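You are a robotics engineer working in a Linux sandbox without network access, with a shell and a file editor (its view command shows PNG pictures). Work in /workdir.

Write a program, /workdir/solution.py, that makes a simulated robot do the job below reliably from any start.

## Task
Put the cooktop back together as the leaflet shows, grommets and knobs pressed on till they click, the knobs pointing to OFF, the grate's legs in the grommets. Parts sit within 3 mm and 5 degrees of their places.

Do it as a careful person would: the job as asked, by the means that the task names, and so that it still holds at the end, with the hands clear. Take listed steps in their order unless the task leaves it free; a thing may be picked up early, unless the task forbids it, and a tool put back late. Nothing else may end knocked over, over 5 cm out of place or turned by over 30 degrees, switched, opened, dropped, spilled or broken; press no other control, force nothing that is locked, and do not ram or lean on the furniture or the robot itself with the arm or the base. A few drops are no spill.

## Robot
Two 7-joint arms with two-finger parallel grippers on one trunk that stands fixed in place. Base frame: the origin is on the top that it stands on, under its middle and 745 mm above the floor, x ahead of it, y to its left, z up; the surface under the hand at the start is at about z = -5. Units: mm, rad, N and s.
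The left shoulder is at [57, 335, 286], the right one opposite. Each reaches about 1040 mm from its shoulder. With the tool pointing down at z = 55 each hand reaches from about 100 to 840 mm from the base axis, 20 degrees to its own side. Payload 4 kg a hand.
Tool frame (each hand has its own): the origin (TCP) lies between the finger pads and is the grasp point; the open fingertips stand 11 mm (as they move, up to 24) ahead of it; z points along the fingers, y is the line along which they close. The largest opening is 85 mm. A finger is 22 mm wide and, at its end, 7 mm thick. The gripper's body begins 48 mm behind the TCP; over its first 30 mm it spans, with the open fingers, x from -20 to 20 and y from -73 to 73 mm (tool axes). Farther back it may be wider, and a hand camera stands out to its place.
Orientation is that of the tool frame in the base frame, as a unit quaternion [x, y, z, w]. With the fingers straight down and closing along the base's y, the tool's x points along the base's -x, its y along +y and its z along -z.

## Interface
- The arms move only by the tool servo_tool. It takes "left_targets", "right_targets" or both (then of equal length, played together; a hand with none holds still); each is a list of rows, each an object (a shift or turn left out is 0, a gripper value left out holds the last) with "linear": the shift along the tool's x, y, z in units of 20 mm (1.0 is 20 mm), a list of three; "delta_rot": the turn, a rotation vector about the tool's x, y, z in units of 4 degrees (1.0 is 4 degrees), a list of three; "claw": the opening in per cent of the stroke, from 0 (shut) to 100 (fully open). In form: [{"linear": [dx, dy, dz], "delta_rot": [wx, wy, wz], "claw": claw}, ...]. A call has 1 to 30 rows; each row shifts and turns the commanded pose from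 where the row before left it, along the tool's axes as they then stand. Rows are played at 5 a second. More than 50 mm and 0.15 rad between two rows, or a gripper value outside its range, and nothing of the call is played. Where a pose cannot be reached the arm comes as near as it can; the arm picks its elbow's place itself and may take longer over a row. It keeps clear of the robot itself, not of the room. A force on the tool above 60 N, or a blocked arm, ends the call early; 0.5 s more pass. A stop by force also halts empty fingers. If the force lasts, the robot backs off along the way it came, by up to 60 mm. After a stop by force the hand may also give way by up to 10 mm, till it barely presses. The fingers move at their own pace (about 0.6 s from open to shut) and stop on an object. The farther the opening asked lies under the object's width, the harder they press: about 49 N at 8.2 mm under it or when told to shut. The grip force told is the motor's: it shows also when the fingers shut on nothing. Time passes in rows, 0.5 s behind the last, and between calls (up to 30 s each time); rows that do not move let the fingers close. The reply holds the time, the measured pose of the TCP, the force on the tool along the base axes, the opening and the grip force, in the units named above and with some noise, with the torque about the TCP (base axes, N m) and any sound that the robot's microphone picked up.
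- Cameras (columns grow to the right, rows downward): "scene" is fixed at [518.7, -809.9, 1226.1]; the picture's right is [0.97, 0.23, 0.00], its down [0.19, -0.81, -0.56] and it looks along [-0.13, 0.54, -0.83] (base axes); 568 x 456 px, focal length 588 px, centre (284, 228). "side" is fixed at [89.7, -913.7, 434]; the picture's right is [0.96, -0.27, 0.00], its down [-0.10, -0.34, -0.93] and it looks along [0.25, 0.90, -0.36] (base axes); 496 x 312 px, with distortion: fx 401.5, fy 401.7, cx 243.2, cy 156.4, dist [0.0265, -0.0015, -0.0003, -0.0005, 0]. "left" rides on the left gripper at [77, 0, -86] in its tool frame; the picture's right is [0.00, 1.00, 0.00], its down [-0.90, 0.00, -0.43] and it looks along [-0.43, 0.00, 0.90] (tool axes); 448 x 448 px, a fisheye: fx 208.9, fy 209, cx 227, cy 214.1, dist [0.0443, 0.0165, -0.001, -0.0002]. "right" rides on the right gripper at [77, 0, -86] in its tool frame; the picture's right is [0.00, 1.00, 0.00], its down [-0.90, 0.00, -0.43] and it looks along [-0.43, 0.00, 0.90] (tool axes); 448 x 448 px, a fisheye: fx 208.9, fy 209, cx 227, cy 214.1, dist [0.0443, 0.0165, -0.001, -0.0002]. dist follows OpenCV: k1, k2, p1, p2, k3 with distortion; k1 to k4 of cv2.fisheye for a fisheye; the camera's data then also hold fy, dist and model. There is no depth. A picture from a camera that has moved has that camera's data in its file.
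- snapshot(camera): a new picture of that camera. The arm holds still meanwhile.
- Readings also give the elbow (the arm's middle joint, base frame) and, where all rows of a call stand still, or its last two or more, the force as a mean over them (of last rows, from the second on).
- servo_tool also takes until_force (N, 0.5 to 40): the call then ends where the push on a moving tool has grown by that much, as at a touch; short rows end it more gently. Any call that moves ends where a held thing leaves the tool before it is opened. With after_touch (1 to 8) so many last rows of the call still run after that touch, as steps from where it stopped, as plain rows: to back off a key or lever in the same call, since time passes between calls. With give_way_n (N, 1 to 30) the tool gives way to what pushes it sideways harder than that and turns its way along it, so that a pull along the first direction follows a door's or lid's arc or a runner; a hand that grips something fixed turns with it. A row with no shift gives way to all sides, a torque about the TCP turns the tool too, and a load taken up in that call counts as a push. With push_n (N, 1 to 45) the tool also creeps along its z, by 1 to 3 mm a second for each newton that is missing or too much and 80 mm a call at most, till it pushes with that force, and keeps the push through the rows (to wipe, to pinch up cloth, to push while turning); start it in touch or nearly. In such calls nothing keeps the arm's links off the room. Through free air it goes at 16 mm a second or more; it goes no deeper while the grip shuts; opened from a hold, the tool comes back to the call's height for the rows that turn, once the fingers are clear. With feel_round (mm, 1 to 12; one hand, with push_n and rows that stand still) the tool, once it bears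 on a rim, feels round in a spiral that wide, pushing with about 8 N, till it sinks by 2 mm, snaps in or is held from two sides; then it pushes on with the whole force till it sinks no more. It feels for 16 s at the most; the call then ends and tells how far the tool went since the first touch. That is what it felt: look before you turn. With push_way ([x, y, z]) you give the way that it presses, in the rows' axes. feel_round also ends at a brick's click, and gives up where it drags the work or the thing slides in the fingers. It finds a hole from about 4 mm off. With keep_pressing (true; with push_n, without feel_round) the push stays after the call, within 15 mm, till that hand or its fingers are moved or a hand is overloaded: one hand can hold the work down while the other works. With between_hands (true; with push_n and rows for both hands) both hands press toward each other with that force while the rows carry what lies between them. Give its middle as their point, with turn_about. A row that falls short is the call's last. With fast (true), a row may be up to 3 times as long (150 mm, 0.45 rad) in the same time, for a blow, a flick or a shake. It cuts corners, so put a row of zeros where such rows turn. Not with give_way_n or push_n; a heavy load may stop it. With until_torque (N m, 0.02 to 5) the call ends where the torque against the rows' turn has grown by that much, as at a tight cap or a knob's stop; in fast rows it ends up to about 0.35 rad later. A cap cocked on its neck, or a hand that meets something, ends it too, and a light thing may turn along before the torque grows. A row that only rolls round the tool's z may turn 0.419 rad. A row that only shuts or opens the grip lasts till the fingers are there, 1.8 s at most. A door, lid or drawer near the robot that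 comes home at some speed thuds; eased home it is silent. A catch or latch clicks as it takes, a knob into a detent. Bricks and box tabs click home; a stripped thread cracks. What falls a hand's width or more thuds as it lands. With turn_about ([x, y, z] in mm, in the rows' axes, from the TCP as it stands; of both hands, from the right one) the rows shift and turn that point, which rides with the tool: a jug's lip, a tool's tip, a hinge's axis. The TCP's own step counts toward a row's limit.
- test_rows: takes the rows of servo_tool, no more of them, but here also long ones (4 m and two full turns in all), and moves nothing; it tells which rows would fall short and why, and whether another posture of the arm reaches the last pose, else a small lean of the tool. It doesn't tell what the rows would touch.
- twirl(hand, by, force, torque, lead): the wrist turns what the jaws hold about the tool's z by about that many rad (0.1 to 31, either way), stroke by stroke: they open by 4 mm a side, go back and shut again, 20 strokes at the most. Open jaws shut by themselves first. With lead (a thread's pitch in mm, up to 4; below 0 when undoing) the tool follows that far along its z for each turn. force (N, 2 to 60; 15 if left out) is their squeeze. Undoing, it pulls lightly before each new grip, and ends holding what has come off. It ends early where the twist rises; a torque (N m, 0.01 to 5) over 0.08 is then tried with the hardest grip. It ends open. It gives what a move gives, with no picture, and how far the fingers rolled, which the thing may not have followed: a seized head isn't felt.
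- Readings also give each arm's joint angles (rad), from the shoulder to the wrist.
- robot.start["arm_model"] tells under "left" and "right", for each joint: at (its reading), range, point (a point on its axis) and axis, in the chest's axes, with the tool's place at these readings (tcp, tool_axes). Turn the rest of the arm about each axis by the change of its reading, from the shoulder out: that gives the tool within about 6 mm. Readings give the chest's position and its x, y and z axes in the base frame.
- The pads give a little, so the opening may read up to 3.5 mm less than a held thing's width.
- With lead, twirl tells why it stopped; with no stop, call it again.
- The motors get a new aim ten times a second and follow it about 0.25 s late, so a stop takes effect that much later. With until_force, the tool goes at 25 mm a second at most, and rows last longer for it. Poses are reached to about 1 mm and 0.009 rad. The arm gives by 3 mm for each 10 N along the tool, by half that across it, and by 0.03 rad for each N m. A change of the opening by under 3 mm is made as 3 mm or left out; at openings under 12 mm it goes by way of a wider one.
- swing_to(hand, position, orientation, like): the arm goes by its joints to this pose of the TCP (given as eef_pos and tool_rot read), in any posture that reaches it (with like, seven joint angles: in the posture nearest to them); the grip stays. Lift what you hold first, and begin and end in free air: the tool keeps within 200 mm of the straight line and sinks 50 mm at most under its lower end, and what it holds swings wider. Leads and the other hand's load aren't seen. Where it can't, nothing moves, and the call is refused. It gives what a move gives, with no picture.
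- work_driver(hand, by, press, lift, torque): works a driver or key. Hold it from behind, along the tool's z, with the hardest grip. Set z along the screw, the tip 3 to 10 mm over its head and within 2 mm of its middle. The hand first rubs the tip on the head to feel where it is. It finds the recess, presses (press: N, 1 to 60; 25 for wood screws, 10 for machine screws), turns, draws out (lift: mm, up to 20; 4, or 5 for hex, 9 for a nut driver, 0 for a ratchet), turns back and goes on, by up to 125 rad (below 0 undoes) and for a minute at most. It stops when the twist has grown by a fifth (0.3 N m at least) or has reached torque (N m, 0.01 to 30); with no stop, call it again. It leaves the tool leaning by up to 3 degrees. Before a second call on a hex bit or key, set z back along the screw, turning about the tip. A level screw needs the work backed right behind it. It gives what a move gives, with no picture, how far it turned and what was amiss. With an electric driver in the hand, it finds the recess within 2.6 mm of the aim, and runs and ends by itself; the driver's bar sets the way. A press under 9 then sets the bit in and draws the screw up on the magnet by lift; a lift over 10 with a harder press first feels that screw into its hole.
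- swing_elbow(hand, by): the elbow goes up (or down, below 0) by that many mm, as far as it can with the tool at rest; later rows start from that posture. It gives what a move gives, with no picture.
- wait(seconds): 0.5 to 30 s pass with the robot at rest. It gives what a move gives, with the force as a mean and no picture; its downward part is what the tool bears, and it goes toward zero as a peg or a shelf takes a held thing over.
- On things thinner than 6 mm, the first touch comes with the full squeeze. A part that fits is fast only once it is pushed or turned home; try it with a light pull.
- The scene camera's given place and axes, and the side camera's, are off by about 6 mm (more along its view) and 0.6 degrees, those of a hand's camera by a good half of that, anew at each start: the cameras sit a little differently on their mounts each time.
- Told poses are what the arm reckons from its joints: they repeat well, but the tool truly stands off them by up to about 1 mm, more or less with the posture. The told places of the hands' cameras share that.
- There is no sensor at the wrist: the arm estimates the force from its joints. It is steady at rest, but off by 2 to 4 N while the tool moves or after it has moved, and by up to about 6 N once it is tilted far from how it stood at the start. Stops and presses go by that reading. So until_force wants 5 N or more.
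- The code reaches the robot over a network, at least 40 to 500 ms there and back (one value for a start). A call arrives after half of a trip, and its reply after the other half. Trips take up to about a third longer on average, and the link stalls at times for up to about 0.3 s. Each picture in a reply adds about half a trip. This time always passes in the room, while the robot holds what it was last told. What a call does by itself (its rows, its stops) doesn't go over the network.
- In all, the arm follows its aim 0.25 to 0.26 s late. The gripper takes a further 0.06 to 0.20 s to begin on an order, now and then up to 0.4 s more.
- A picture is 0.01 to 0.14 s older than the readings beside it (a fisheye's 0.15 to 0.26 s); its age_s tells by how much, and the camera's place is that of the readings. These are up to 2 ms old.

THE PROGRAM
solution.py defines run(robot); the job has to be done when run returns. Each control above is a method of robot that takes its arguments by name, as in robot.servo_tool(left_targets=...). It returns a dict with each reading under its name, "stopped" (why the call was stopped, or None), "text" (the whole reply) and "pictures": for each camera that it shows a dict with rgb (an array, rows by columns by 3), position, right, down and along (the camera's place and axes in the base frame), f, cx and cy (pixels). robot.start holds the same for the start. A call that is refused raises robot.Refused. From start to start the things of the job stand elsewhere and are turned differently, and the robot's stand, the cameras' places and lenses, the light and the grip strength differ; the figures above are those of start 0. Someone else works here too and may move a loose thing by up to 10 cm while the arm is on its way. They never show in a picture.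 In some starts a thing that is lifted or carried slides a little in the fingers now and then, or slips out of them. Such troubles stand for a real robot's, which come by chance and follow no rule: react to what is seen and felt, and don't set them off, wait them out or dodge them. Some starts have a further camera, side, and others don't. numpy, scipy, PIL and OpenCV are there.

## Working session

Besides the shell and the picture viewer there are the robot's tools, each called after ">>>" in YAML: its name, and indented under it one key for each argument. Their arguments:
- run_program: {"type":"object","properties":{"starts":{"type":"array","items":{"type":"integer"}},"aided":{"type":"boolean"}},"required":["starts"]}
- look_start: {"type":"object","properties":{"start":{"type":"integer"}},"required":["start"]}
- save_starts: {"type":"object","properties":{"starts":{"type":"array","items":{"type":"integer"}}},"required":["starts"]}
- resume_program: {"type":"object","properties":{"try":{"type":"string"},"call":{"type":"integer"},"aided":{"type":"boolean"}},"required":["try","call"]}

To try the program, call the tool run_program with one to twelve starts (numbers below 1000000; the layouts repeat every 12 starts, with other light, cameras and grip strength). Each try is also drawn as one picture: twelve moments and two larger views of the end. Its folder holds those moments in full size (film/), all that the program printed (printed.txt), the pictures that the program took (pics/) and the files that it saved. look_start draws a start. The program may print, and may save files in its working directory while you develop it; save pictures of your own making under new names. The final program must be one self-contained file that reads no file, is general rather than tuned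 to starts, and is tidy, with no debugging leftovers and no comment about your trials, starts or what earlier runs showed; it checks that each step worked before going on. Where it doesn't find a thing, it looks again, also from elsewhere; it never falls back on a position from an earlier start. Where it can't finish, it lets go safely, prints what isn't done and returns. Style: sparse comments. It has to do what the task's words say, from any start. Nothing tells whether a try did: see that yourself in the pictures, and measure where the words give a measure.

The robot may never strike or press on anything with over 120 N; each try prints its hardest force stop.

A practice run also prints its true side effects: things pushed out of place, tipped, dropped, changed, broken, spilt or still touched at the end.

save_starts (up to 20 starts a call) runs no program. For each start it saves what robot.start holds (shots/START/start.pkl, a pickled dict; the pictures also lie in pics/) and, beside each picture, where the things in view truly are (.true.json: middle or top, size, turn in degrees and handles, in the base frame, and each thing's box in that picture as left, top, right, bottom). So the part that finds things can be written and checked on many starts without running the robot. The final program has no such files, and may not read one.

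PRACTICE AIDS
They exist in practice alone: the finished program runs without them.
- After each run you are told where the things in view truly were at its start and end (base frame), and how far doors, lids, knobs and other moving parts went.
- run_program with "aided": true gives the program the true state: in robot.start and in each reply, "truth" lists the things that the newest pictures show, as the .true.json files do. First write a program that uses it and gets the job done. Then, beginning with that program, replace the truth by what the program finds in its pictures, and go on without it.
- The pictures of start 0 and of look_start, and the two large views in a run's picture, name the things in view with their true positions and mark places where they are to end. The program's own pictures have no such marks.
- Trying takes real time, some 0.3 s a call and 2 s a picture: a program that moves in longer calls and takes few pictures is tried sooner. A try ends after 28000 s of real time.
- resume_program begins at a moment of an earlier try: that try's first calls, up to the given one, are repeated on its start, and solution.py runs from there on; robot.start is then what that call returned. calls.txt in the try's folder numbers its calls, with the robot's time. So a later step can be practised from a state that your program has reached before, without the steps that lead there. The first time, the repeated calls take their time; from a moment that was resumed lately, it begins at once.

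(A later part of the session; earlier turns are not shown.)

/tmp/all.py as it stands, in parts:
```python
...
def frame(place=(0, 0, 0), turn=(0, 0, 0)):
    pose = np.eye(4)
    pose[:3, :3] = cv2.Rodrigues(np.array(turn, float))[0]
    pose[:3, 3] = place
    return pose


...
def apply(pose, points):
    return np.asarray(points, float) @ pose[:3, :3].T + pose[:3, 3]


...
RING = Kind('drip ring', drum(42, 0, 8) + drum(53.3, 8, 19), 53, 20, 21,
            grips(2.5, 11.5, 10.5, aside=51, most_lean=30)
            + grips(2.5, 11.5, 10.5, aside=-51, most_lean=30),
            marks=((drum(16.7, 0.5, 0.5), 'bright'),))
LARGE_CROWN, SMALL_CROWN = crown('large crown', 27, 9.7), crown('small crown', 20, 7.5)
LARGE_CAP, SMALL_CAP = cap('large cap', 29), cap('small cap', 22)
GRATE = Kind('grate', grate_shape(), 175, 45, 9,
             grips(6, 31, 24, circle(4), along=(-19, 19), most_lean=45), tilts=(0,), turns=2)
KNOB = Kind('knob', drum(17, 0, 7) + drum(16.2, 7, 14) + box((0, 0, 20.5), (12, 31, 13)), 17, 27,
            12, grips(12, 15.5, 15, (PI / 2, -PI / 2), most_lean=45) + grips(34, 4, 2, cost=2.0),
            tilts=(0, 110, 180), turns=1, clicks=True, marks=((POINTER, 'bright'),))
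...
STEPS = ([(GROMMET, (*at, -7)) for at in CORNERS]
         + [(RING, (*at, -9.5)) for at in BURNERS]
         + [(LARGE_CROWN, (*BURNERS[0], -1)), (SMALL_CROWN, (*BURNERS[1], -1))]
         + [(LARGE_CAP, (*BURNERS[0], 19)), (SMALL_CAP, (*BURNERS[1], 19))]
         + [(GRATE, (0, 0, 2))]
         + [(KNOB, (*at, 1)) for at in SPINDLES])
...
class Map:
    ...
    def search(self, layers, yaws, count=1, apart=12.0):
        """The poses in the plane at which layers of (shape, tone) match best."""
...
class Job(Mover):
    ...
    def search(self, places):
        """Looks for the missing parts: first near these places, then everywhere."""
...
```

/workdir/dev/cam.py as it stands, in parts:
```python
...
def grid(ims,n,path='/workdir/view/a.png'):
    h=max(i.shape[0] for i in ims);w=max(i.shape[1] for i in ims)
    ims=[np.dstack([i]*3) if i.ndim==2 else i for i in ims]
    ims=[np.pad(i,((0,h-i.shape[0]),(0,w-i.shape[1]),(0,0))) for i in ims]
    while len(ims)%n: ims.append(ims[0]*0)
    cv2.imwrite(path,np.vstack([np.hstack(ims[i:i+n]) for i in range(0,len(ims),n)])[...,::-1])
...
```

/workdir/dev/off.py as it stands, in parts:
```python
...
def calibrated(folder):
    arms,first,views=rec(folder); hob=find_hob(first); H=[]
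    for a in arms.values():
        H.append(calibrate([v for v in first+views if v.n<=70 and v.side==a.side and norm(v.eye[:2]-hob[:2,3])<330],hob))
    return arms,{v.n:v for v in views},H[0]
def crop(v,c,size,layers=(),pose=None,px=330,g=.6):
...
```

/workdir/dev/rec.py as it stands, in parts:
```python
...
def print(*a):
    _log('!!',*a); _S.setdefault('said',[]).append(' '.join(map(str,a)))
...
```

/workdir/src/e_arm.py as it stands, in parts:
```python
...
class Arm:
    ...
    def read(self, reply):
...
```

```bash
cd /workdir && awk '$1>=60 && $1<=200' runs/013_start6/log.txt | grep -vE 'hob|confirm' | awk '!($3=="candidate" && $1<75)' | cut -c1-190; echo; awk '$1>=70 && $1<=200' runs/013_start7/log.txt | grep -vE 'hob|confirm|mounted|snap None' | awk '!($3=="candidate" && $1<75)'| cut -c1-190
```

```text
  69   135 furniture [ 735. -545.] (array([525.5,  71.8]), '0.52') (array([453.1, 313.5]), '0.86')
  69   135 explored [ 2.4 -1.9  8.7 -2.9  2.1  1.2 -0.5  0. ] [-0.1  0.4  1.9  2.8  2.   3.3  0.2 -0.1] [250.3  18.3  -5.9] []
  69   135 ===== grommet [444.8 206.9   3.1] left yaw -90 lean 15 -> yaw -123 lean 15 open 34 cost 1.0
  85   188 candidate grommet [376.3 250.1   3.1] tilt 0 0.99 
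  85   188 candidate grommet [236.5 217.3   3.1] tilt 0 0.98 
  85   188 candidate grommet [364.1 214.5   3.1] tilt 180 0.92 TAKEN
  85   188 !! Trying the grommet again: a grommet had been moved
  85   188 ===== grommet [376.1 249.6   3.1] left yaw -75 lean 15 -> yaw -123 lean 15 open 34 cost 1.1
  99   209 gripped w 14.8 g 4.7 F[-1.8 -1.5  3.9]   true[ 1.1 -0.   0.6] tilt 1/0
 103   213 held w 14.8 g 4.6 F[-2.1 -3.3 -1.7]   fit 0.88/0.38 [1.2 0.1 0.1] [ 0. -0. -0.] true[ 1.2 -0.5  0.9] tilt 1/0
 107   220 held w 14.8 g 4.6 F[-1.2 -3.8  0.9]   fit 0.68/0.36 [0.9 0.1 0. ] [ 0. -0.  0.] true[1.6 0.1 0.3] tilt 0/0
 114   229 touch w 16.4 g 14.3 F[-1.  -2.8  0.8]  stopped in row 6 (left hand):  h 6.7 true[ 1.5 -0.3  0.5] tilt 1/0
 115   237   >> servo_tool None stopped in row 6 (left hand): it sank and bears again, or is held from two sides; the commanded pose is now the measured one
 115   237 felt w 16.4 g 15.2 F[ 0.  -3.3  2.4]  stopped in row 6 (left hand):  h 1.8 true[ 0.7 -0.1  0.4] tilt 1/1
 120   244 !! Trying the grommet again: a pose is out of reach of the left arm
 120   244 !! Trying the grommet again: the hands cannot get at it
 120   244 !! Trying the grommet again: the hands cannot get at it
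 120   244 ===== grommet [634.2 369.    3.1] left yaw -60 lean -0 -> yaw -63 lean 0 open 34 cost 0.9
 132   269 gripped w 14.8 g 16.3 F[-2.5 -2.4  2.4]   true[ 1.   0.2 -0.9] tilt 0/0
 136   274 held w 15.6 g 6.9 F[-3.5 -4.9  2. ]   fit 0.80/0.42 [0.2 0.1 0. ] [-0. -0. -0.] true[1.2 0.2 0.1] tilt 0/0
 140   281 held w 15.6 g 6.1 F[-0.8 -3.7  0.2]   fit 0.81/0.42 [-0.4 -0.   0. ] [ 0. -0.  0.] true[ 0.5  0.4 -0.1] tilt 0/0
 144   288 touch w 18.0 g 18.7 F[-1.2 -3.3  1.6]  stopped in row 9 (left hand):  h 1.0 true[ 0.5 -0.  -0.6] tilt 0/0
 150   300 pressed w 0.0 g 36.5 F[-5.4  1.7 26.3]   h 1.7 true[0.9 0.8 1.6] tilt 0/0
 151   303   >> servo_tool snap None
 151   303 pressed w 0.0 g 36.1 F[-10.6   4.   44. ] snap  h 0.6 true[-0.1  0.8  0.6] tilt 0/0
 155   308 mounted w 0.0 g 35.0 F[-1.7 -4.1  1.3] snap  fit 0.97/1.00 [ 0.5  0.5 -0. ] [-0.  -0.   0.7] true[-0.1  0.8  0.6] tilt 0/0
 155   308 ===== grommet [237.  217.6   3.1] left yaw -150 lean -15 -> yaw 177 lean -15 open 34 cost 1.8
 166   329 gripped w 14.8 g 16.9 F[-0.7 -2.4  1. ] snap  true[-0.2 -0.  -1.2] tilt 3/0
 167   330   >> servo_tool None stopped in row 1 (left hand): the held thing left the tool; the commanded pose is now the measured one
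 170   333 held w 15.2 g 4.7 F[-2.9 -2.2 -0.1] snap  fit 0.92/0.42 [-1.7 -0.   0.1] [ 0. -0. -0.] true[-0.4  0.3 -1.1] tilt 0/0
 175   341 held w 15.2 g 4.6 F[-1.4 -2.8  2.2] snap  fit 0.43/0.42 [-1.2  0.   0. ] [-0. -0.  0.] true[-0.6 -0.2 -0.5] tilt 0/0
 182   351 touch w 16.8 g 14.8 F[-1.8 -3.7  1.9]  stopped in row 10 (left hand): h 1.4 true[ 0.  -0.6 -0.5] tilt 0/0
 188   364   >> servo_tool snap None
 188   364 pressed w 0.0 g 36.1 F[-2.6  2.7 22.3] snap  h 0.7 true[ 0.7 -0.3  0.8] tilt 0/0
 192   368 mounted w 0.0 g 34.0 F[-3.2 -4.7  0.7] snap  fit 0.96/1.00 [-0.1 -0.2 -0. ] [-0.   0.   0.9] true[ 0.7 -0.3  0.8] tilt 0/0
 192   368 !! Trying the grommet again: the hands cannot get at it
 192   368 !! Trying the grommet again: the hands cannot get at it
 192   368 !! Trying the grommet again: the hands cannot get at it
 192   368 !! Trying the grommet again: the hands cannot get at it
 192   368 ===== drip ring [ 300.4 -355.4    4.1] left yaw -165 lean -0 -> yaw -168 lean -0 open 18.5 cost 1.0

  77   167 gripped w 14.0 g 16.0 F[-0.3  0.1 -0.2]   true[ 0.1 -0.3  0.5] tilt 0/0
  78   168   >> servo_tool None stopped in row 3 (left hand): the held thing left the tool; the commanded pose is now the measured one
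  81   171 held w 14.8 g 8.4 F[ 0.  -1.4 -1.2]   fit 0.55/0.42 [ 1.6 -0.   0.1] [ 0.  0. -0.] true[-0.5 -0.1  3.6] tilt 0/0
  84   174 held w 14.8 g 8.3 F[0.4 0.2 0.1]   fit 0.61/0.42 [ 1.7 -0.   0.1] [ 0.  0. -0.] true[-0.1 -0.4  3.3] tilt 0/0
  86   177 touch w 17.2 g 20.2 F[ 0.6 -1.6 -1.2]  stopped in row 5 (left hand):  h 8.8 true[ 0.  -0.2  2.9] tilt 1/0
  87   185   >> servo_tool None stopped in row 6 (left hand): it sank and bears again, or is held from two sides; the commanded pose is now the measured one
  87   185 felt w 16.4 g 17.8 F[ 1.1 -1.   1.5]  stopped in row 6 (left hand):  h 3.4 true[1.1 0.2 2.5] tilt 3/1
  93   196 pressed w 0.0 g 33.2 F[-6.3 -0.8 25.3] snap  h 0.0 true[ 0.1  0.2 -0. ] tilt 0/0
  97   200 ===== grommet [259.8 521.4   7.3] left yaw -45 lean 0 -> yaw -126 lean 0 open 34 cost 0.5
 107   214   >> servo_tool None stopped in row 1 (left hand): the held thing left the tool; the commanded pose is now the measured one
 107   214 gripped w 15.2 g 6.0 F[-1.1 -0.7 -0.1] snap stopped in row 1 (left hand):  true[-0.2  0.6  0.5] tilt 0/0
 108   215   >> servo_tool None stopped in row 3 (left hand): the held thing left the tool; the commanded pose is now the measured one
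 123   232 candidate grommet [259.6 520.9   7. ] tilt 0 0.98 TAKEN
 123   232 candidate grommet [251.1 600.6   7. ] tilt 0 0.98 
 123   232 candidate grommet [194.1 367.5   7.2] tilt 92 0.74 
 123   232 !! Trying the grommet again: it slipped out of the fingers
 123   232 ===== grommet [259.6 520.9   7. ] left yaw -0 lean -0 -> yaw -81 lean 0 open 34 cost 0.6
 133   246 gripped w 14.8 g 5.7 F[ 0.1 -1.2  0.1] snap  true[-0.2 -0.1  1.4] tilt 0/0
 137   250 held w 14.8 g 5.7 F[ 0.6 -0.9 -0.7] snap  fit 0.87/0.39 [-0.1  0.1  0.1] [-0.  0. -0.] true[0.  0.1 1.2] tilt 0/0
 141   257 held w 14.8 g 6.0 F[ 1.2 -0.9 -0.7] snap  fit 0.82/0.39 [0.3 0.  0.1] [-0.  0. -0.] true[-0.   0.5  1.3] tilt 0/0
 148   265 touch w 16.4 g 20.8 F[ 0.7 -0.2 -0.2]  stopped in row 10 (left hand): h 3.0 true[-0.3 -0.   1.7] tilt 0/0
 154   276 pressed w 0.0 g 32.5 F[-7.1  5.3 25.1]   h 1.3 true[ 0.4 -0.1  1.3] tilt 0/0
 155   278 pressed w 0.0 g 33.1 F[-11.5   9.3  44.2] snap  h 0.3 true[ 0.4 -0.1  0.3] tilt 0/0
 159   283 ===== grommet [494.5 214.7   7.3] left yaw -30 lean 0 -> yaw -51 lean 0 open 34 cost 0.8
 169   296   >> servo_tool None stopped in row 1 (left hand): the held thing left the tool; the commanded pose is now the measured one
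 169   296 gripped w 15.9 g 0.4 F[ 0.8 -1.7 -0.3] snap stopped in row 1 (left hand):  true[ 1.6 -0.2  0.3] tilt 1/0
 184   314 candidate grommet [494.7 215.1   6.7] tilt 0 0.84 TAKEN
 184   314 !! Trying the grommet again: it slipped out of the fingers
 184   314 ===== grommet [251.1 600.7   7.3] left yaw -30 lean -0 -> yaw -81 lean 0 open 34 cost 0.8
 195   330 gripped w 14.8 g 6.4 F[-0.3  0.1  0.6] snap  true[0.3 0.2 0.4] tilt 0/0
 199   334 held w 14.8 g 5.5 F[-0.2 -1.  -1. ] snap  fit 0.90/0.42 [-0.7  0.   0.1] [ 0. -0. -0.] true[-0.3 -0.3  0.2] tilt 0/0
```

```bash
cd /workdir && cat > dev/slides.py <<'EOF'
import sys,re,glob,numpy as np
for f in sorted(glob.glob(f'runs/{sys.argv[1]}_start*/log.txt')):
    kind=None
    for l in open(f):
        if '=====' in l: kind=l.split('=====')[1].split('[')[0].strip()
        w=l.split()
        if len(w)>2 and w[2] in('held',):
            m=re.search(r'true\[([^\]]*)\] tilt (\d+)/(\d+)(?: yaw (\S+))?',l)
            if m:
                e=np.array(m[1].split(),float)
                if np.abs(e).max()>1.9 or abs(int(m[2])-int(m[3]))>3 or (m[4] and abs(float(m[4]))>2): print(f[9:17],kind,re.sub(r' +',' ',re.sub(r'F\[[^\]]*\]( snap)*','',l.strip())))
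EOF
python dev/slides.py 013; awk '$1>=335 && $1<=385' runs/013_start1/log.txt | cut -c1-170
```

```text
start0/l grommet 111 196 held w 14.7 g 5.4 fit 0.60/0.39 [ 3.2 -0. 0.1] [-0. -0. 0.] true[-0.9 -1. 4.7] tilt 1/0
start0/l grommet 114 200 held w 14.7 g 4.7 fit 0.61/0.37 [ 2.6 -0.1 0.1] [ 0. -0. -0.] true[-0.6 -0.7 4.6] tilt 1/0
start1/l grommet 83 167 held w 14.7 g 6.3 fit 0.51/0.40 [2.6 0. 0.1] [-0. 0. 0.] true[0.8 0.3 3.3] tilt 1/0
start1/l grommet 86 170 held w 14.7 g 5.8 fit 0.50/0.40 [ 2.6 -0. 0.1] [-0. 0. -0.] true[0.8 0.3 4.1] tilt 0/0
start1/l grate 412 645 held w 5.8 g 44.7 fit 0.77/0.37 [0.9 0.1 2.2] [-0.1 1.8 0. ] true[1.7 0.8 2.3] tilt 2/0 yaw 0.4
start2/l grommet 235 370 held w 15.1 g 5.2 fit 0.57/0.45 [ 1.5 -0.2 0. ] [ 0. 0. -0.] true[-0.3 -0.9 3.1] tilt 91/92
start2/l grommet 241 382 held w 15.1 g 4.7 fit 0.53/0.45 [ 1.9 -0.3 0. ] [ 0. 0. -0.] true[-0.3 -1.6 3.8] tilt 9/0
start2/l knob 468 684 held w 11.9 g 45.8 fit 0.70/0.50 [-0.3 -0.3 -0.3] [-0. 0. -0.] true[-2.1 -0.4 0.5] tilt 0/0 yaw 0.1
start4/l drip ring 241 390 held w 2.5 g 38.1 fit 0.80/0.57 [-1.6 0.2 -3.2] [-2.7 -0.8 0.8] true[-1.9 0.6 -2.4] tilt 3/0
start4/l grate 380 569 held w 5.5 g 42.5 fit 0.77/0.70 [-1.1 -0.3 2.1] [-0. -2.9 -0.1] true[-1.7 -0.2 3. ] tilt 3/0 yaw 0.4
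start6/l small crown 299 536 held w 40.0 g 45.5 fit 0.35/0.85 [1.5 0.3 0.3] [0. 0. 0.] true[0.1 0.2 2.8] tilt 1/0
start7/l grommet 81 171 held w 14.8 g 8.4 fit 0.55/0.42 [ 1.6 -0. 0.1] [ 0. 0. -0.] true[-0.5 -0.1 3.6] tilt 0/0
start7/l grommet 84 174 held w 14.8 g 8.3 fit 0.61/0.42 [ 1.7 -0. 0.1] [ 0. 0. -0.] true[-0.1 -0.4 3.3] tilt 0/0
start7/l drip ring 282 451 held w 3.6 g 39.0 fit 0.40/0.58 [-0.1 0.4 1.3] [ 0.5 1.2 -0.1] true[-0.4 -0.4 2.1] tilt 1/0
start8/l drip ring 245 426 held w 3.5 g 45.1 fit 0.80/0.63 [-0.8 0.4 -2.6] [-2.8 -0.1 0.7] true[-1.6 1.2 -2.3] tilt 2/0
start8/l grate 392 632 held w 5.6 g 48.8 fit 0.70/0.39 [-1.2 0.5 3.4] [-0.6 -3.2 0. ] true[-0.7 0. 3.6] tilt 3/0 yaw -0.4
 335   544 touch w 57.0 g 45.8 F[-1.8 -1.   4.8]   h -0.3 true[ 0.9  0.5 -0.2] tilt 0/0
 340   550 mounted w 67.5 g 0.0 F[-1.4 -0.1  0.3]   fit 0.65/1.00 [ 0.6  0.5 -0. ] [ 0.  -0.   1.9] true[ 1.   0.6 -0.1] tilt 0/0
 340   550 ===== small cap [ 575.4 -300.2    0.5] right yaw -165 lean 0 -> yaw -131 lean -0 open 60 cost 0.5
 345   557 confirm fit 0.90/1.00 [-0.   0.6  0. ] [-0.  0. -0.] true[-0.4 -0.4  0.5] tilt 0/0
 348   560 confirm fit 0.89/1.00 [-0.5 -0.2  0. ] [-0.  0. -0.] true[ 0.1 -0.2  0.5] tilt 0/0
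 351   565 gripped w 0.0 g 36.8 F[-0.7 -0.6  0.8]   true[-77.6  -7.5  -0.3] tilt 0/0
 353   568 !! Trying the small cap again: the fingers did not close on it
 353   568 ===== small cap [ 574.9 -299.8    0.5] right yaw -165 lean -0 -> yaw -131 lean -0 open 60 cost 0.3
 366   581 candidate small cap [ 498.7 -313.7    1.1] tilt 0 0.92 TAKEN
 366   581 candidate small cap [ 470.7 -138.5    0.6] tilt 180 0.48 
 366   581 !! Trying the small cap again: a small cap had been moved
 366   581 ===== small cap [ 498.7 -313.7    1.1] right yaw -165 lean -0 -> yaw -116 lean -0 open 60 cost 0.3
 370   586 confirm fit 0.92/1.00 [-0.4  0.4  0. ] [-0.  0.  0.] true[-0.3  0.3 -0.1] tilt 0/0
 373   589 confirm fit 0.95/1.00 [-0.4 -0.   0. ] [-0.  0. -0.] true[ 0.1  0.4 -0.1] tilt 0/0
 376   594 gripped w 44.2 g 44.9 F[-0.8  0.5  1.2]   true[0.3 0.1 0.3] tilt 0/0
 380   598 held w 44.2 g 45.6 F[-1.2  0.1 -0.5]   fit 0.80/0.95 [0.5 0.  0.1] [-0.  0. -0.] true[ 0.7 -0.2  0.5] tilt 0/0
 383   602 held w 44.2 g 45.3 F[-1.3 -0.9  0. ]   fit 0.75/0.95 [0.1 0.1 0.2] [-0.  0. -0.] true[0.5 0.3 0. ] tilt 0/0
 383   602 hob 0.93/0.20 [0.16, -0.34, -0.05] -0.05
```

```bash
cd /workdir && cat > /tmp/t.py <<'EOF'
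exec(open('/workdir/dev/off.py').read())
arms,V,hob=calibrated('013_start6')
ims=[]
for n,v in V.items():
    if 69<n<=86:
        T=[t for t in v.truth if t['name']=='grate grommet']
        print(n,[(t['centre'],t['tilt']) for t in T])
        ims.append(crop(v,np.array([364,214.5,3]),50,px=250))
grid(ims,4)
EOF
python /tmp/t.py; grep -n "def grid" -A12 dev/cam.py
```

```text
73 [([237.0, 217.0, 4.0], 0), ([445.0, 207.0, 4.0], 0), ([634.0, 370.0, 4.0], 0), ([376.0, 250.0, 4.0], 0)]
76 [([237.0, 217.0, 4.0], 0), ([364.0, 214.0, 4.0], 180), ([634.0, 370.0, 4.0], 0), ([376.0, 250.0, 4.0], 0)]
79 [([237.0, 217.0, 4.0], 0), ([364.0, 214.0, 4.0], 180), ([634.0, 370.0, 4.0], 0), ([376.0, 250.0, 4.0], 0)]
82 [([237.0, 217.0, 4.0], 0), ([364.0, 214.0, 4.0], 180), ([634.0, 370.0, 4.0], 0), ([376.0, 250.0, 4.0], 0)]
85 [([237.0, 217.0, 4.0], 0), ([364.0, 214.0, 4.0], 180), ([634.0, 370.0, 4.0], 0), ([376.0, 250.0, 4.0], 0)]
22:def grid(ims,n,path='/workdir/view/a.png'):
23-    h=max(i.shape[0] for i in ims);w=max(i.shape[1] for i in ims)
24-    ims=[np.dstack([i]*3) if i.ndim==2 else i for i in ims]
25-    ims=[np.pad(i,((0,h-i.shape[0]),(0,w-i.shape[1]),(0,0))) for i in ims]
26-    while len(ims)%n: ims.append(ims[0]*0)
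27-    cv2.imwrite(path,np.vstack([np.hstack(ims[i:i+n]) for i in range(0,len(ims),n)])[...,::-1])
28-def gam(i,g=0.55): return (255*(i/255.)**g).astype(np.uint8)
```

```bash
cd /workdir && sed -n 165,171p runs/013_start7/calls.txt | cut -c1-200; cat > solution.py <<'EOF'
def run(robot):
    def show(tag,r):
        T=[t for t in r.get('truth') or [] if t['name']=='grate grommet' and abs(t['centre'][0]-494)<20]
        print(tag,r['left_gripper_width'],r['left_finger_force'],r['stopped'],r.get('heard'),[(t['centre'],t['size'],t['tilt']) for t in T])
    for w in (12,10,7,0):
        r=robot.servo_tool(left_targets=[{'claw':w/.85}]); show(f'{w} shut',r)
        for i in range(2): show('  wait',robot.wait(seconds=1))
        r=robot.servo_tool(left_targets=[{'linear':[0,0,-.2]}]*3); show('  up',r)
        show('  wait',robot.wait(seconds=5))
        s=robot.snapshot(camera='left'); print([(t['centre'],t['size'],t['tilt']) for t in s['truth'] if t['name']=='grate grommet' and abs(t['centre'][0]-494)<20])
        r=robot.servo_tool(left_targets=[{'linear':[0,0,.2]}]*3); show('  down',r)
        r=robot.servo_tool(left_targets=[{'claw':34/.85}]); robot.wait(seconds=2)
EOF
```

```text
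165 290.3 s wait
166 290.4 s snapshot
167 291.4 s servo_tool
168 293.8 s servo_tool
169 296.2 s servo_tool
170 298.0 s servo_tool
171 299.6 s servo_tool
```

>>> resume_program:
  try: "013_start7"
  call: 168
  aided: true

```text
start 7: the program ran to its end; ended at 361 s after 36 calls; force stops 0; side effects: none; picture: runs/014_start7/film.png
truly, at the start (base frame, mm): cooktop middle [343.0, 169.0, 27.0], turned -96.0 degrees; drip ring middle [207.0, -182.0, 8.0], turned 36.0 degrees; large burner crown middle [300.0, -64.0, 11.0], turned 92.0 degrees; large burner cap middle [39.0, 130.0, 5.0], turned -119.0 degrees; drip ring middle [364.0, -239.0, 8.0], turned -17.0 degrees; small burner crown middle [395.0, -80.0, 11.0], turned 149.0 degrees; small burner cap middle [514.0, -148.0, 5.0], turned 153.0 degrees; pan grate middle [575.0, 552.0, 20.0], turned 177.0 degrees; gas knob middle [163.0, 113.0, 11.0], turned 96.0 degrees; gas knob middle [194.0, 358.0, 11.0], turned 24.0 degrees; grate grommet middle [259.0, 521.0, 7.0], turned 17.0 degrees; grate grommet middle [251.0, 600.0, 7.0], turned -135.0 degrees; grate grommet middle [508.0, 433.0, 7.0], turned 83.0 degrees; grate grommet middle [494.0, 215.0, 7.0], turned 22.0 degrees; grommet block middle [474.0, 394.0, 4.0], turned -96.0 degrees; leaflet middle [625.0, 124.0, 130.0], turned -100.0 degrees
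truly, at the end (base frame, mm): cooktop middle [343.0, 169.0, 27.0], turned -96.0 degrees; drip ring middle [207.0, -182.0, 8.0], turned 36.0 degrees; large burner crown middle [300.0, -64.0, 11.0], turned 92.0 degrees; large burner cap middle [39.0, 130.0, 5.0], turned -119.0 degrees; drip ring middle [364.0, -239.0, 8.0], turned -17.0 degrees; small burner crown middle [395.0, -80.0, 11.0], turned 149.0 degrees; small burner cap middle [514.0, -148.0, 5.0], turned 153.0 degrees; pan grate middle [575.0, 552.0, 20.0], turned 177.0 degrees; gas knob middle [163.0, 113.0, 11.0], turned 96.0 degrees; gas knob middle [194.0, 358.0, 11.0], turned 24.0 degrees; grate grommet middle [423.0, 4.0, 45.0], turned -60.0 degrees; grate grommet middle [251.0, 600.0, 7.0], turned -135.0 degrees; grate grommet middle [457.0, 312.0, 45.0], turned 76.0 degrees; grate grommet middle [494.0, 214.0, 7.0], turned 27.0 degrees; leaflet middle [625.0, 124.0, 130.0], turned -100.0 degrees; grommet block middle [474.0, 394.0, 4.0], turned -96.0 degrees
12 shut 14.0 14.4 None None [([495.0, 215.0, 7.0], [18.0, 18.0, 18.0], 0)]
  wait 14.0 14.0 None None [([495.0, 215.0, 7.0], [18.0, 18.0, 18.0], 0)]
  wait 14.0 13.8 None None [([495.0, 215.0, 7.0], [18.0, 18.0, 18.0], 0)]
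  up 14.0 14.6 None None [([494.0, 214.0, 19.0], [18.0, 18.0, 18.0], 0)]
  wait 14.0 14.0 None None [([494.0, 215.0, 18.0], [18.0, 18.0, 18.0], 0)]
[([494.0, 215.0, 18.0], [18.0, 18.0, 18.0], 0)]
  down 14.0 13.9 None None [([494.0, 215.0, 7.0], [18.0, 18.0, 18.0], 0)]
10 shut 13.6 18.5 None None [([494.0, 215.0, 7.0], [18.0, 18.0, 18.0], 0)]
  wait 13.6 18.3 None None [([494.0, 215.0, 7.0], [18.0, 18.0, 18.0], 0)]
  wait 13.6 18.4 None None [([494.0, 215.0, 7.0], [18.0, 18.0, 18.0], 0)]
  up 13.6 18.7 None None [([494.0, 215.0, 19.0], [18.0, 18.0, 18.0], 0)]
  wait 13.6 18.6 None None [([494.0, 215.0, 19.0], [18.0, 18.0, 18.0], 0)]
[([494.0, 215.0, 19.0], [18.0, 18.0, 18.0], 0)]
  down 13.6 18.1 None None [([494.0, 215.0, 7.0], [18.0, 18.0, 18.0], 0)]
7 shut 12.4 23.7 None None [([494.0, 215.0, 7.0], [18.0, 18.0, 18.0], 0)]
  wait 12.4 29.2 None None [([494.0, 215.0, 7.0], [18.0, 18.0, 18.0], 0)]
  wait 12.4 29.1 None None [([494.0, 215.0, 7.0], [18.0, 18.0, 18.0], 0)]
  up 12.4 29.0 None None [([494.0, 215.0, 18.0], [18.0, 18.0, 18.0], 0)]
  wait 12.4 28.9 None None [([494.0, 215.0, 18.0], [18.0, 18.0, 18.0], 0)]
[([494.0, 215.0, 18.0], [18.0, 18.0, 18.0], 0)]
  down 12.4 28.7 None None [([494.0, 215.0, 7.0], [18.0, 18.0, 18.0], 0)]
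0 shut 11.2 42.8 None None [([494.0, 215.0, 7.0], [18.0, 18.0, 18.0], 0)]
  wait 11.2 43.0 None None [([494.0, 215.0, 7.0], [18.0, 18.0, 18.0], 0)]
  wait 11.2 42.7 None None [([494.0, 215.0, 7.0], [18.0, 18.0, 18.0], 0)]
  up 11.2 42.7 None None [([494.0, 215.0, 18.0], [18.0, 18.0, 18.0], 0)]
  wait 11.2 42.1 None None [([494.0, 215.0, 18.0], [18.0, 18.0, 18.0], 0)]
[([494.0, 215.0, 18.0], [18.0, 18.0, 18.0], 0)]
  down 11.2 43.1 None None [([494.0, 214.0, 7.0], [18.0, 18.0, 18.0], 0)]
```

```bash
cd /workdir && cat > /tmp/t.py <<'EOF'
exec(open('/workdir/dev/off.py').read())
import re
ims=[]
for s in (1,4,8):
    arms,V,hob=calibrated(f'013_start{s}')
    ns=[int(l.split()[0]) for l in open(f'runs/013_start{s}/log.txt') if l.split()[2]=='mounted']
    for n,(kind,seat) in list(zip(ns,STEPS))[4:]:
        if kind in (RING,LARGE_CROWN,SMALL_CAP,KNOB,GRATE) and (seat[0]<=0 or kind is SMALL_CAP):
            P=hob@frame(seat)
            ims.append(crop(V[n],apply(P,kind.height/2*Z),min(300,kind.radius*2+70),px=260))
grid(ims,5)
EOF
python /tmp/t.py
```

```text
(no output)
```

View /workdir/view/a.png

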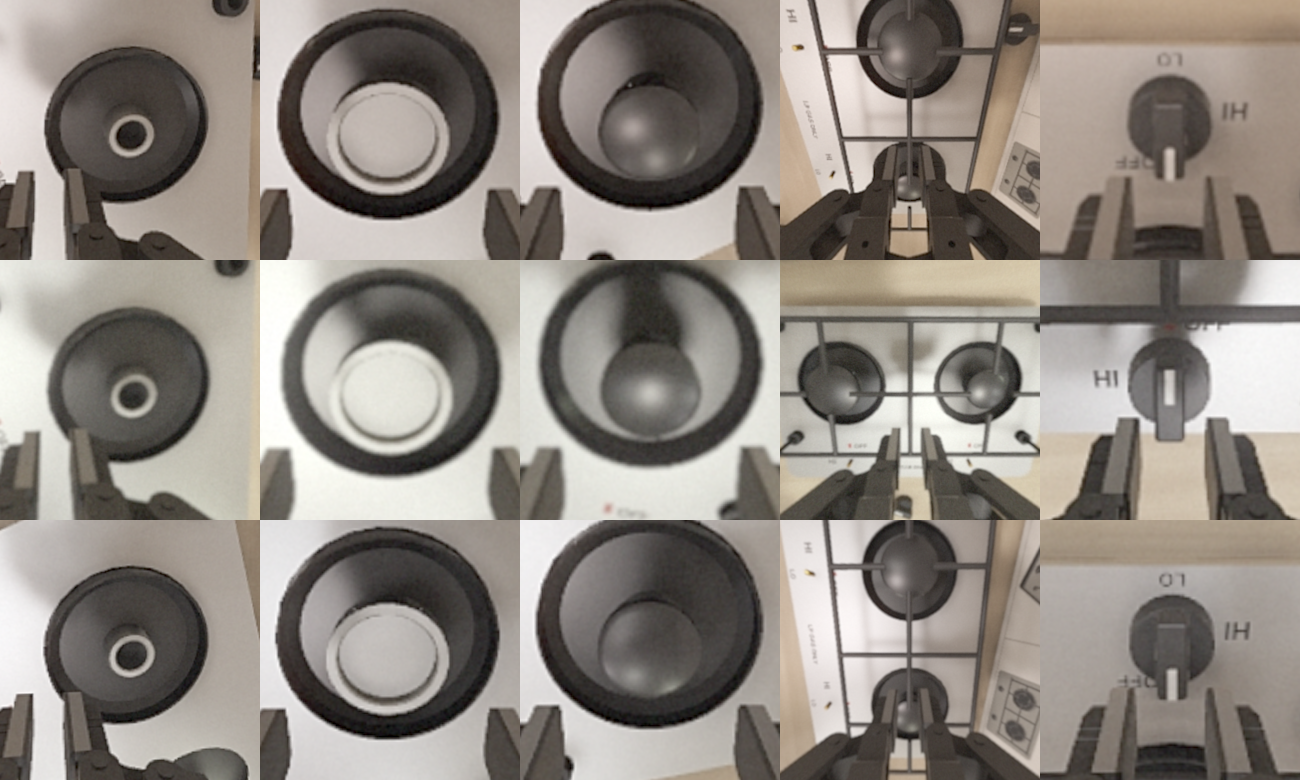

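```bash
cd /workdir && cat > dev/stats.py <<'EOF'
import sys,re,glob,numpy as np,collections
D=collections.defaultdict(lambda:collections.defaultdict(list))
for r in sys.argv[1:]:
  for f in sorted(glob.glob(f'runs/{r}_start*/log.txt')):
    kind=None
    for l in open(f):
        if '=====' in l: kind=l.split('=====')[1].split('[')[0].strip().split()[-1]
        w=l.split()
        if len(w)<3: continue
        m=re.search(r' h (-?[\d.]+)',l)
        if m: D[kind][w[2]+' h'].append(float(m[1]))
        m=re.search(r'fit ([\d.]+)/([\d.]+) \[([^\]]*)\]',l)
        if m: D[kind][w[2]+' score'].append(float(m[1])); D[kind][w[2]+' off'].append(np.linalg.norm(np.array(m[3].split(),float)))
        m=re.search(r' w ([\d.]+) g ([\d.]+)',l)
        if m and w[2] in('gripped','held'): D[kind]['w'].append(float(m[1]))
for k in D:
    print(k+': '+' | '.join(f'{a} n{len(v)} '+'/'.join('%.2g'%x for x in np.percentile(v,[0,10,50,90,100])) for a,v in D[k].items()))
EOF
python dev/stats.py 013
```

```text
grommet: confirm score n70 0.64/0.87/0.95/0.98/0.99 | confirm off n70 0/0.14/0.38/0.65/2 | w n96 10/14/15/16/18 | held score n62 0.39/0.53/0.8/0.89/0.93 | held off n62 0.1/0.14/0.47/1.7/3.2 | touch h n31 0.7/1/2.5/8.5/11 | pressed h n38 -0.8/0.07/0.6/1.4/2.1 | mounted score n29 0.76/0.84/0.93/0.97/0.98 | mounted off n29 0.1/0.19/0.45/0.86/0.98 | felt h n12 0.9/1.6/2.3/3.4/3.4
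ring: confirm score n33 0.65/0.73/0.82/0.9/0.94 | confirm off n33 0.1/0.2/0.54/1/1.6 | w n48 1.5/1.6/3.2/4.1/4.1 | held score n32 0.24/0.27/0.61/0.89/0.9 | held off n32 0.22/0.36/1.1/2/3.6 | touch h n16 -0.4/-0.1/0.7/1.1/1.2 | mounted score n16 0.45/0.46/0.54/0.61/0.61 | mounted off n16 0.32/0.57/0.97/1.3/1.3
crown: confirm score n32 0.67/0.7/0.79/0.9/0.92 | confirm off n32 0.14/0.23/0.52/0.9/2 | w n48 39/39/47/54/54 | held score n32 0.23/0.31/0.53/0.6/0.75 | held off n32 0.22/0.25/0.64/1.3/2.4 | touch h n16 -1.4/-1.2/-0.7/-0.25/2.7 | mounted score n16 0.72/0.74/0.85/0.9/0.91 | mounted off n16 0.2/0.22/0.4/0.9/0.98
cap: confirm score n36 0.73/0.81/0.92/0.96/0.98 | confirm off n36 0.1/0.18/0.45/0.81/1.7 | w n51 0/43/57/58/58 | held score n33 0.41/0.61/0.73/0.83/0.84 | held off n33 0.14/0.22/0.4/0.72/1 | touch h n16 -1.2/-1.1/-0.5/-0.05/0.5 | mounted score n16 0.44/0.48/0.65/0.78/0.81 | mounted off n16 0/0.071/0.55/1.4/2
grate: confirm score n18 0.74/0.83/0.87/0.92/0.93 | confirm off n18 0/0.18/0.32/0.6/0.71 | w n25 5.4/5.4/5.6/5.8/5.8 | held score n16 0.7/0.71/0.81/0.87/0.88 | held off n16 0.22/0.37/0.51/2.4/3.6 | touch h n8 -0.7/-0.56/-0.15/0.23/0.3 | mounted score n8 0.63/0.67/0.72/0.75/0.76 | mounted off n8 0.22/0.29/0.52/0.82/0.85
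knob: confirm score n38 0.6/0.65/0.71/0.83/0.88 | confirm off n38 0.1/0.22/0.61/1.3/2.1 | w n52 12/12/12/12/12 | held score n33 0.59/0.63/0.68/0.78/0.9 | held off n33 0.17/0.3/0.55/1.5/2.9 | touch h n16 -0.2/0/0.75/2.2/10 | pushed h n16 -1.5/-1.2/-0.65/0.1/1.6 | mounted score n16 0.79/0.82/0.89/0.92/0.93 | mounted off n16 0/0.22/0.79/1.3/1.6 | felt h n1 0.6/0.6/0.6/0.6/0.6
```

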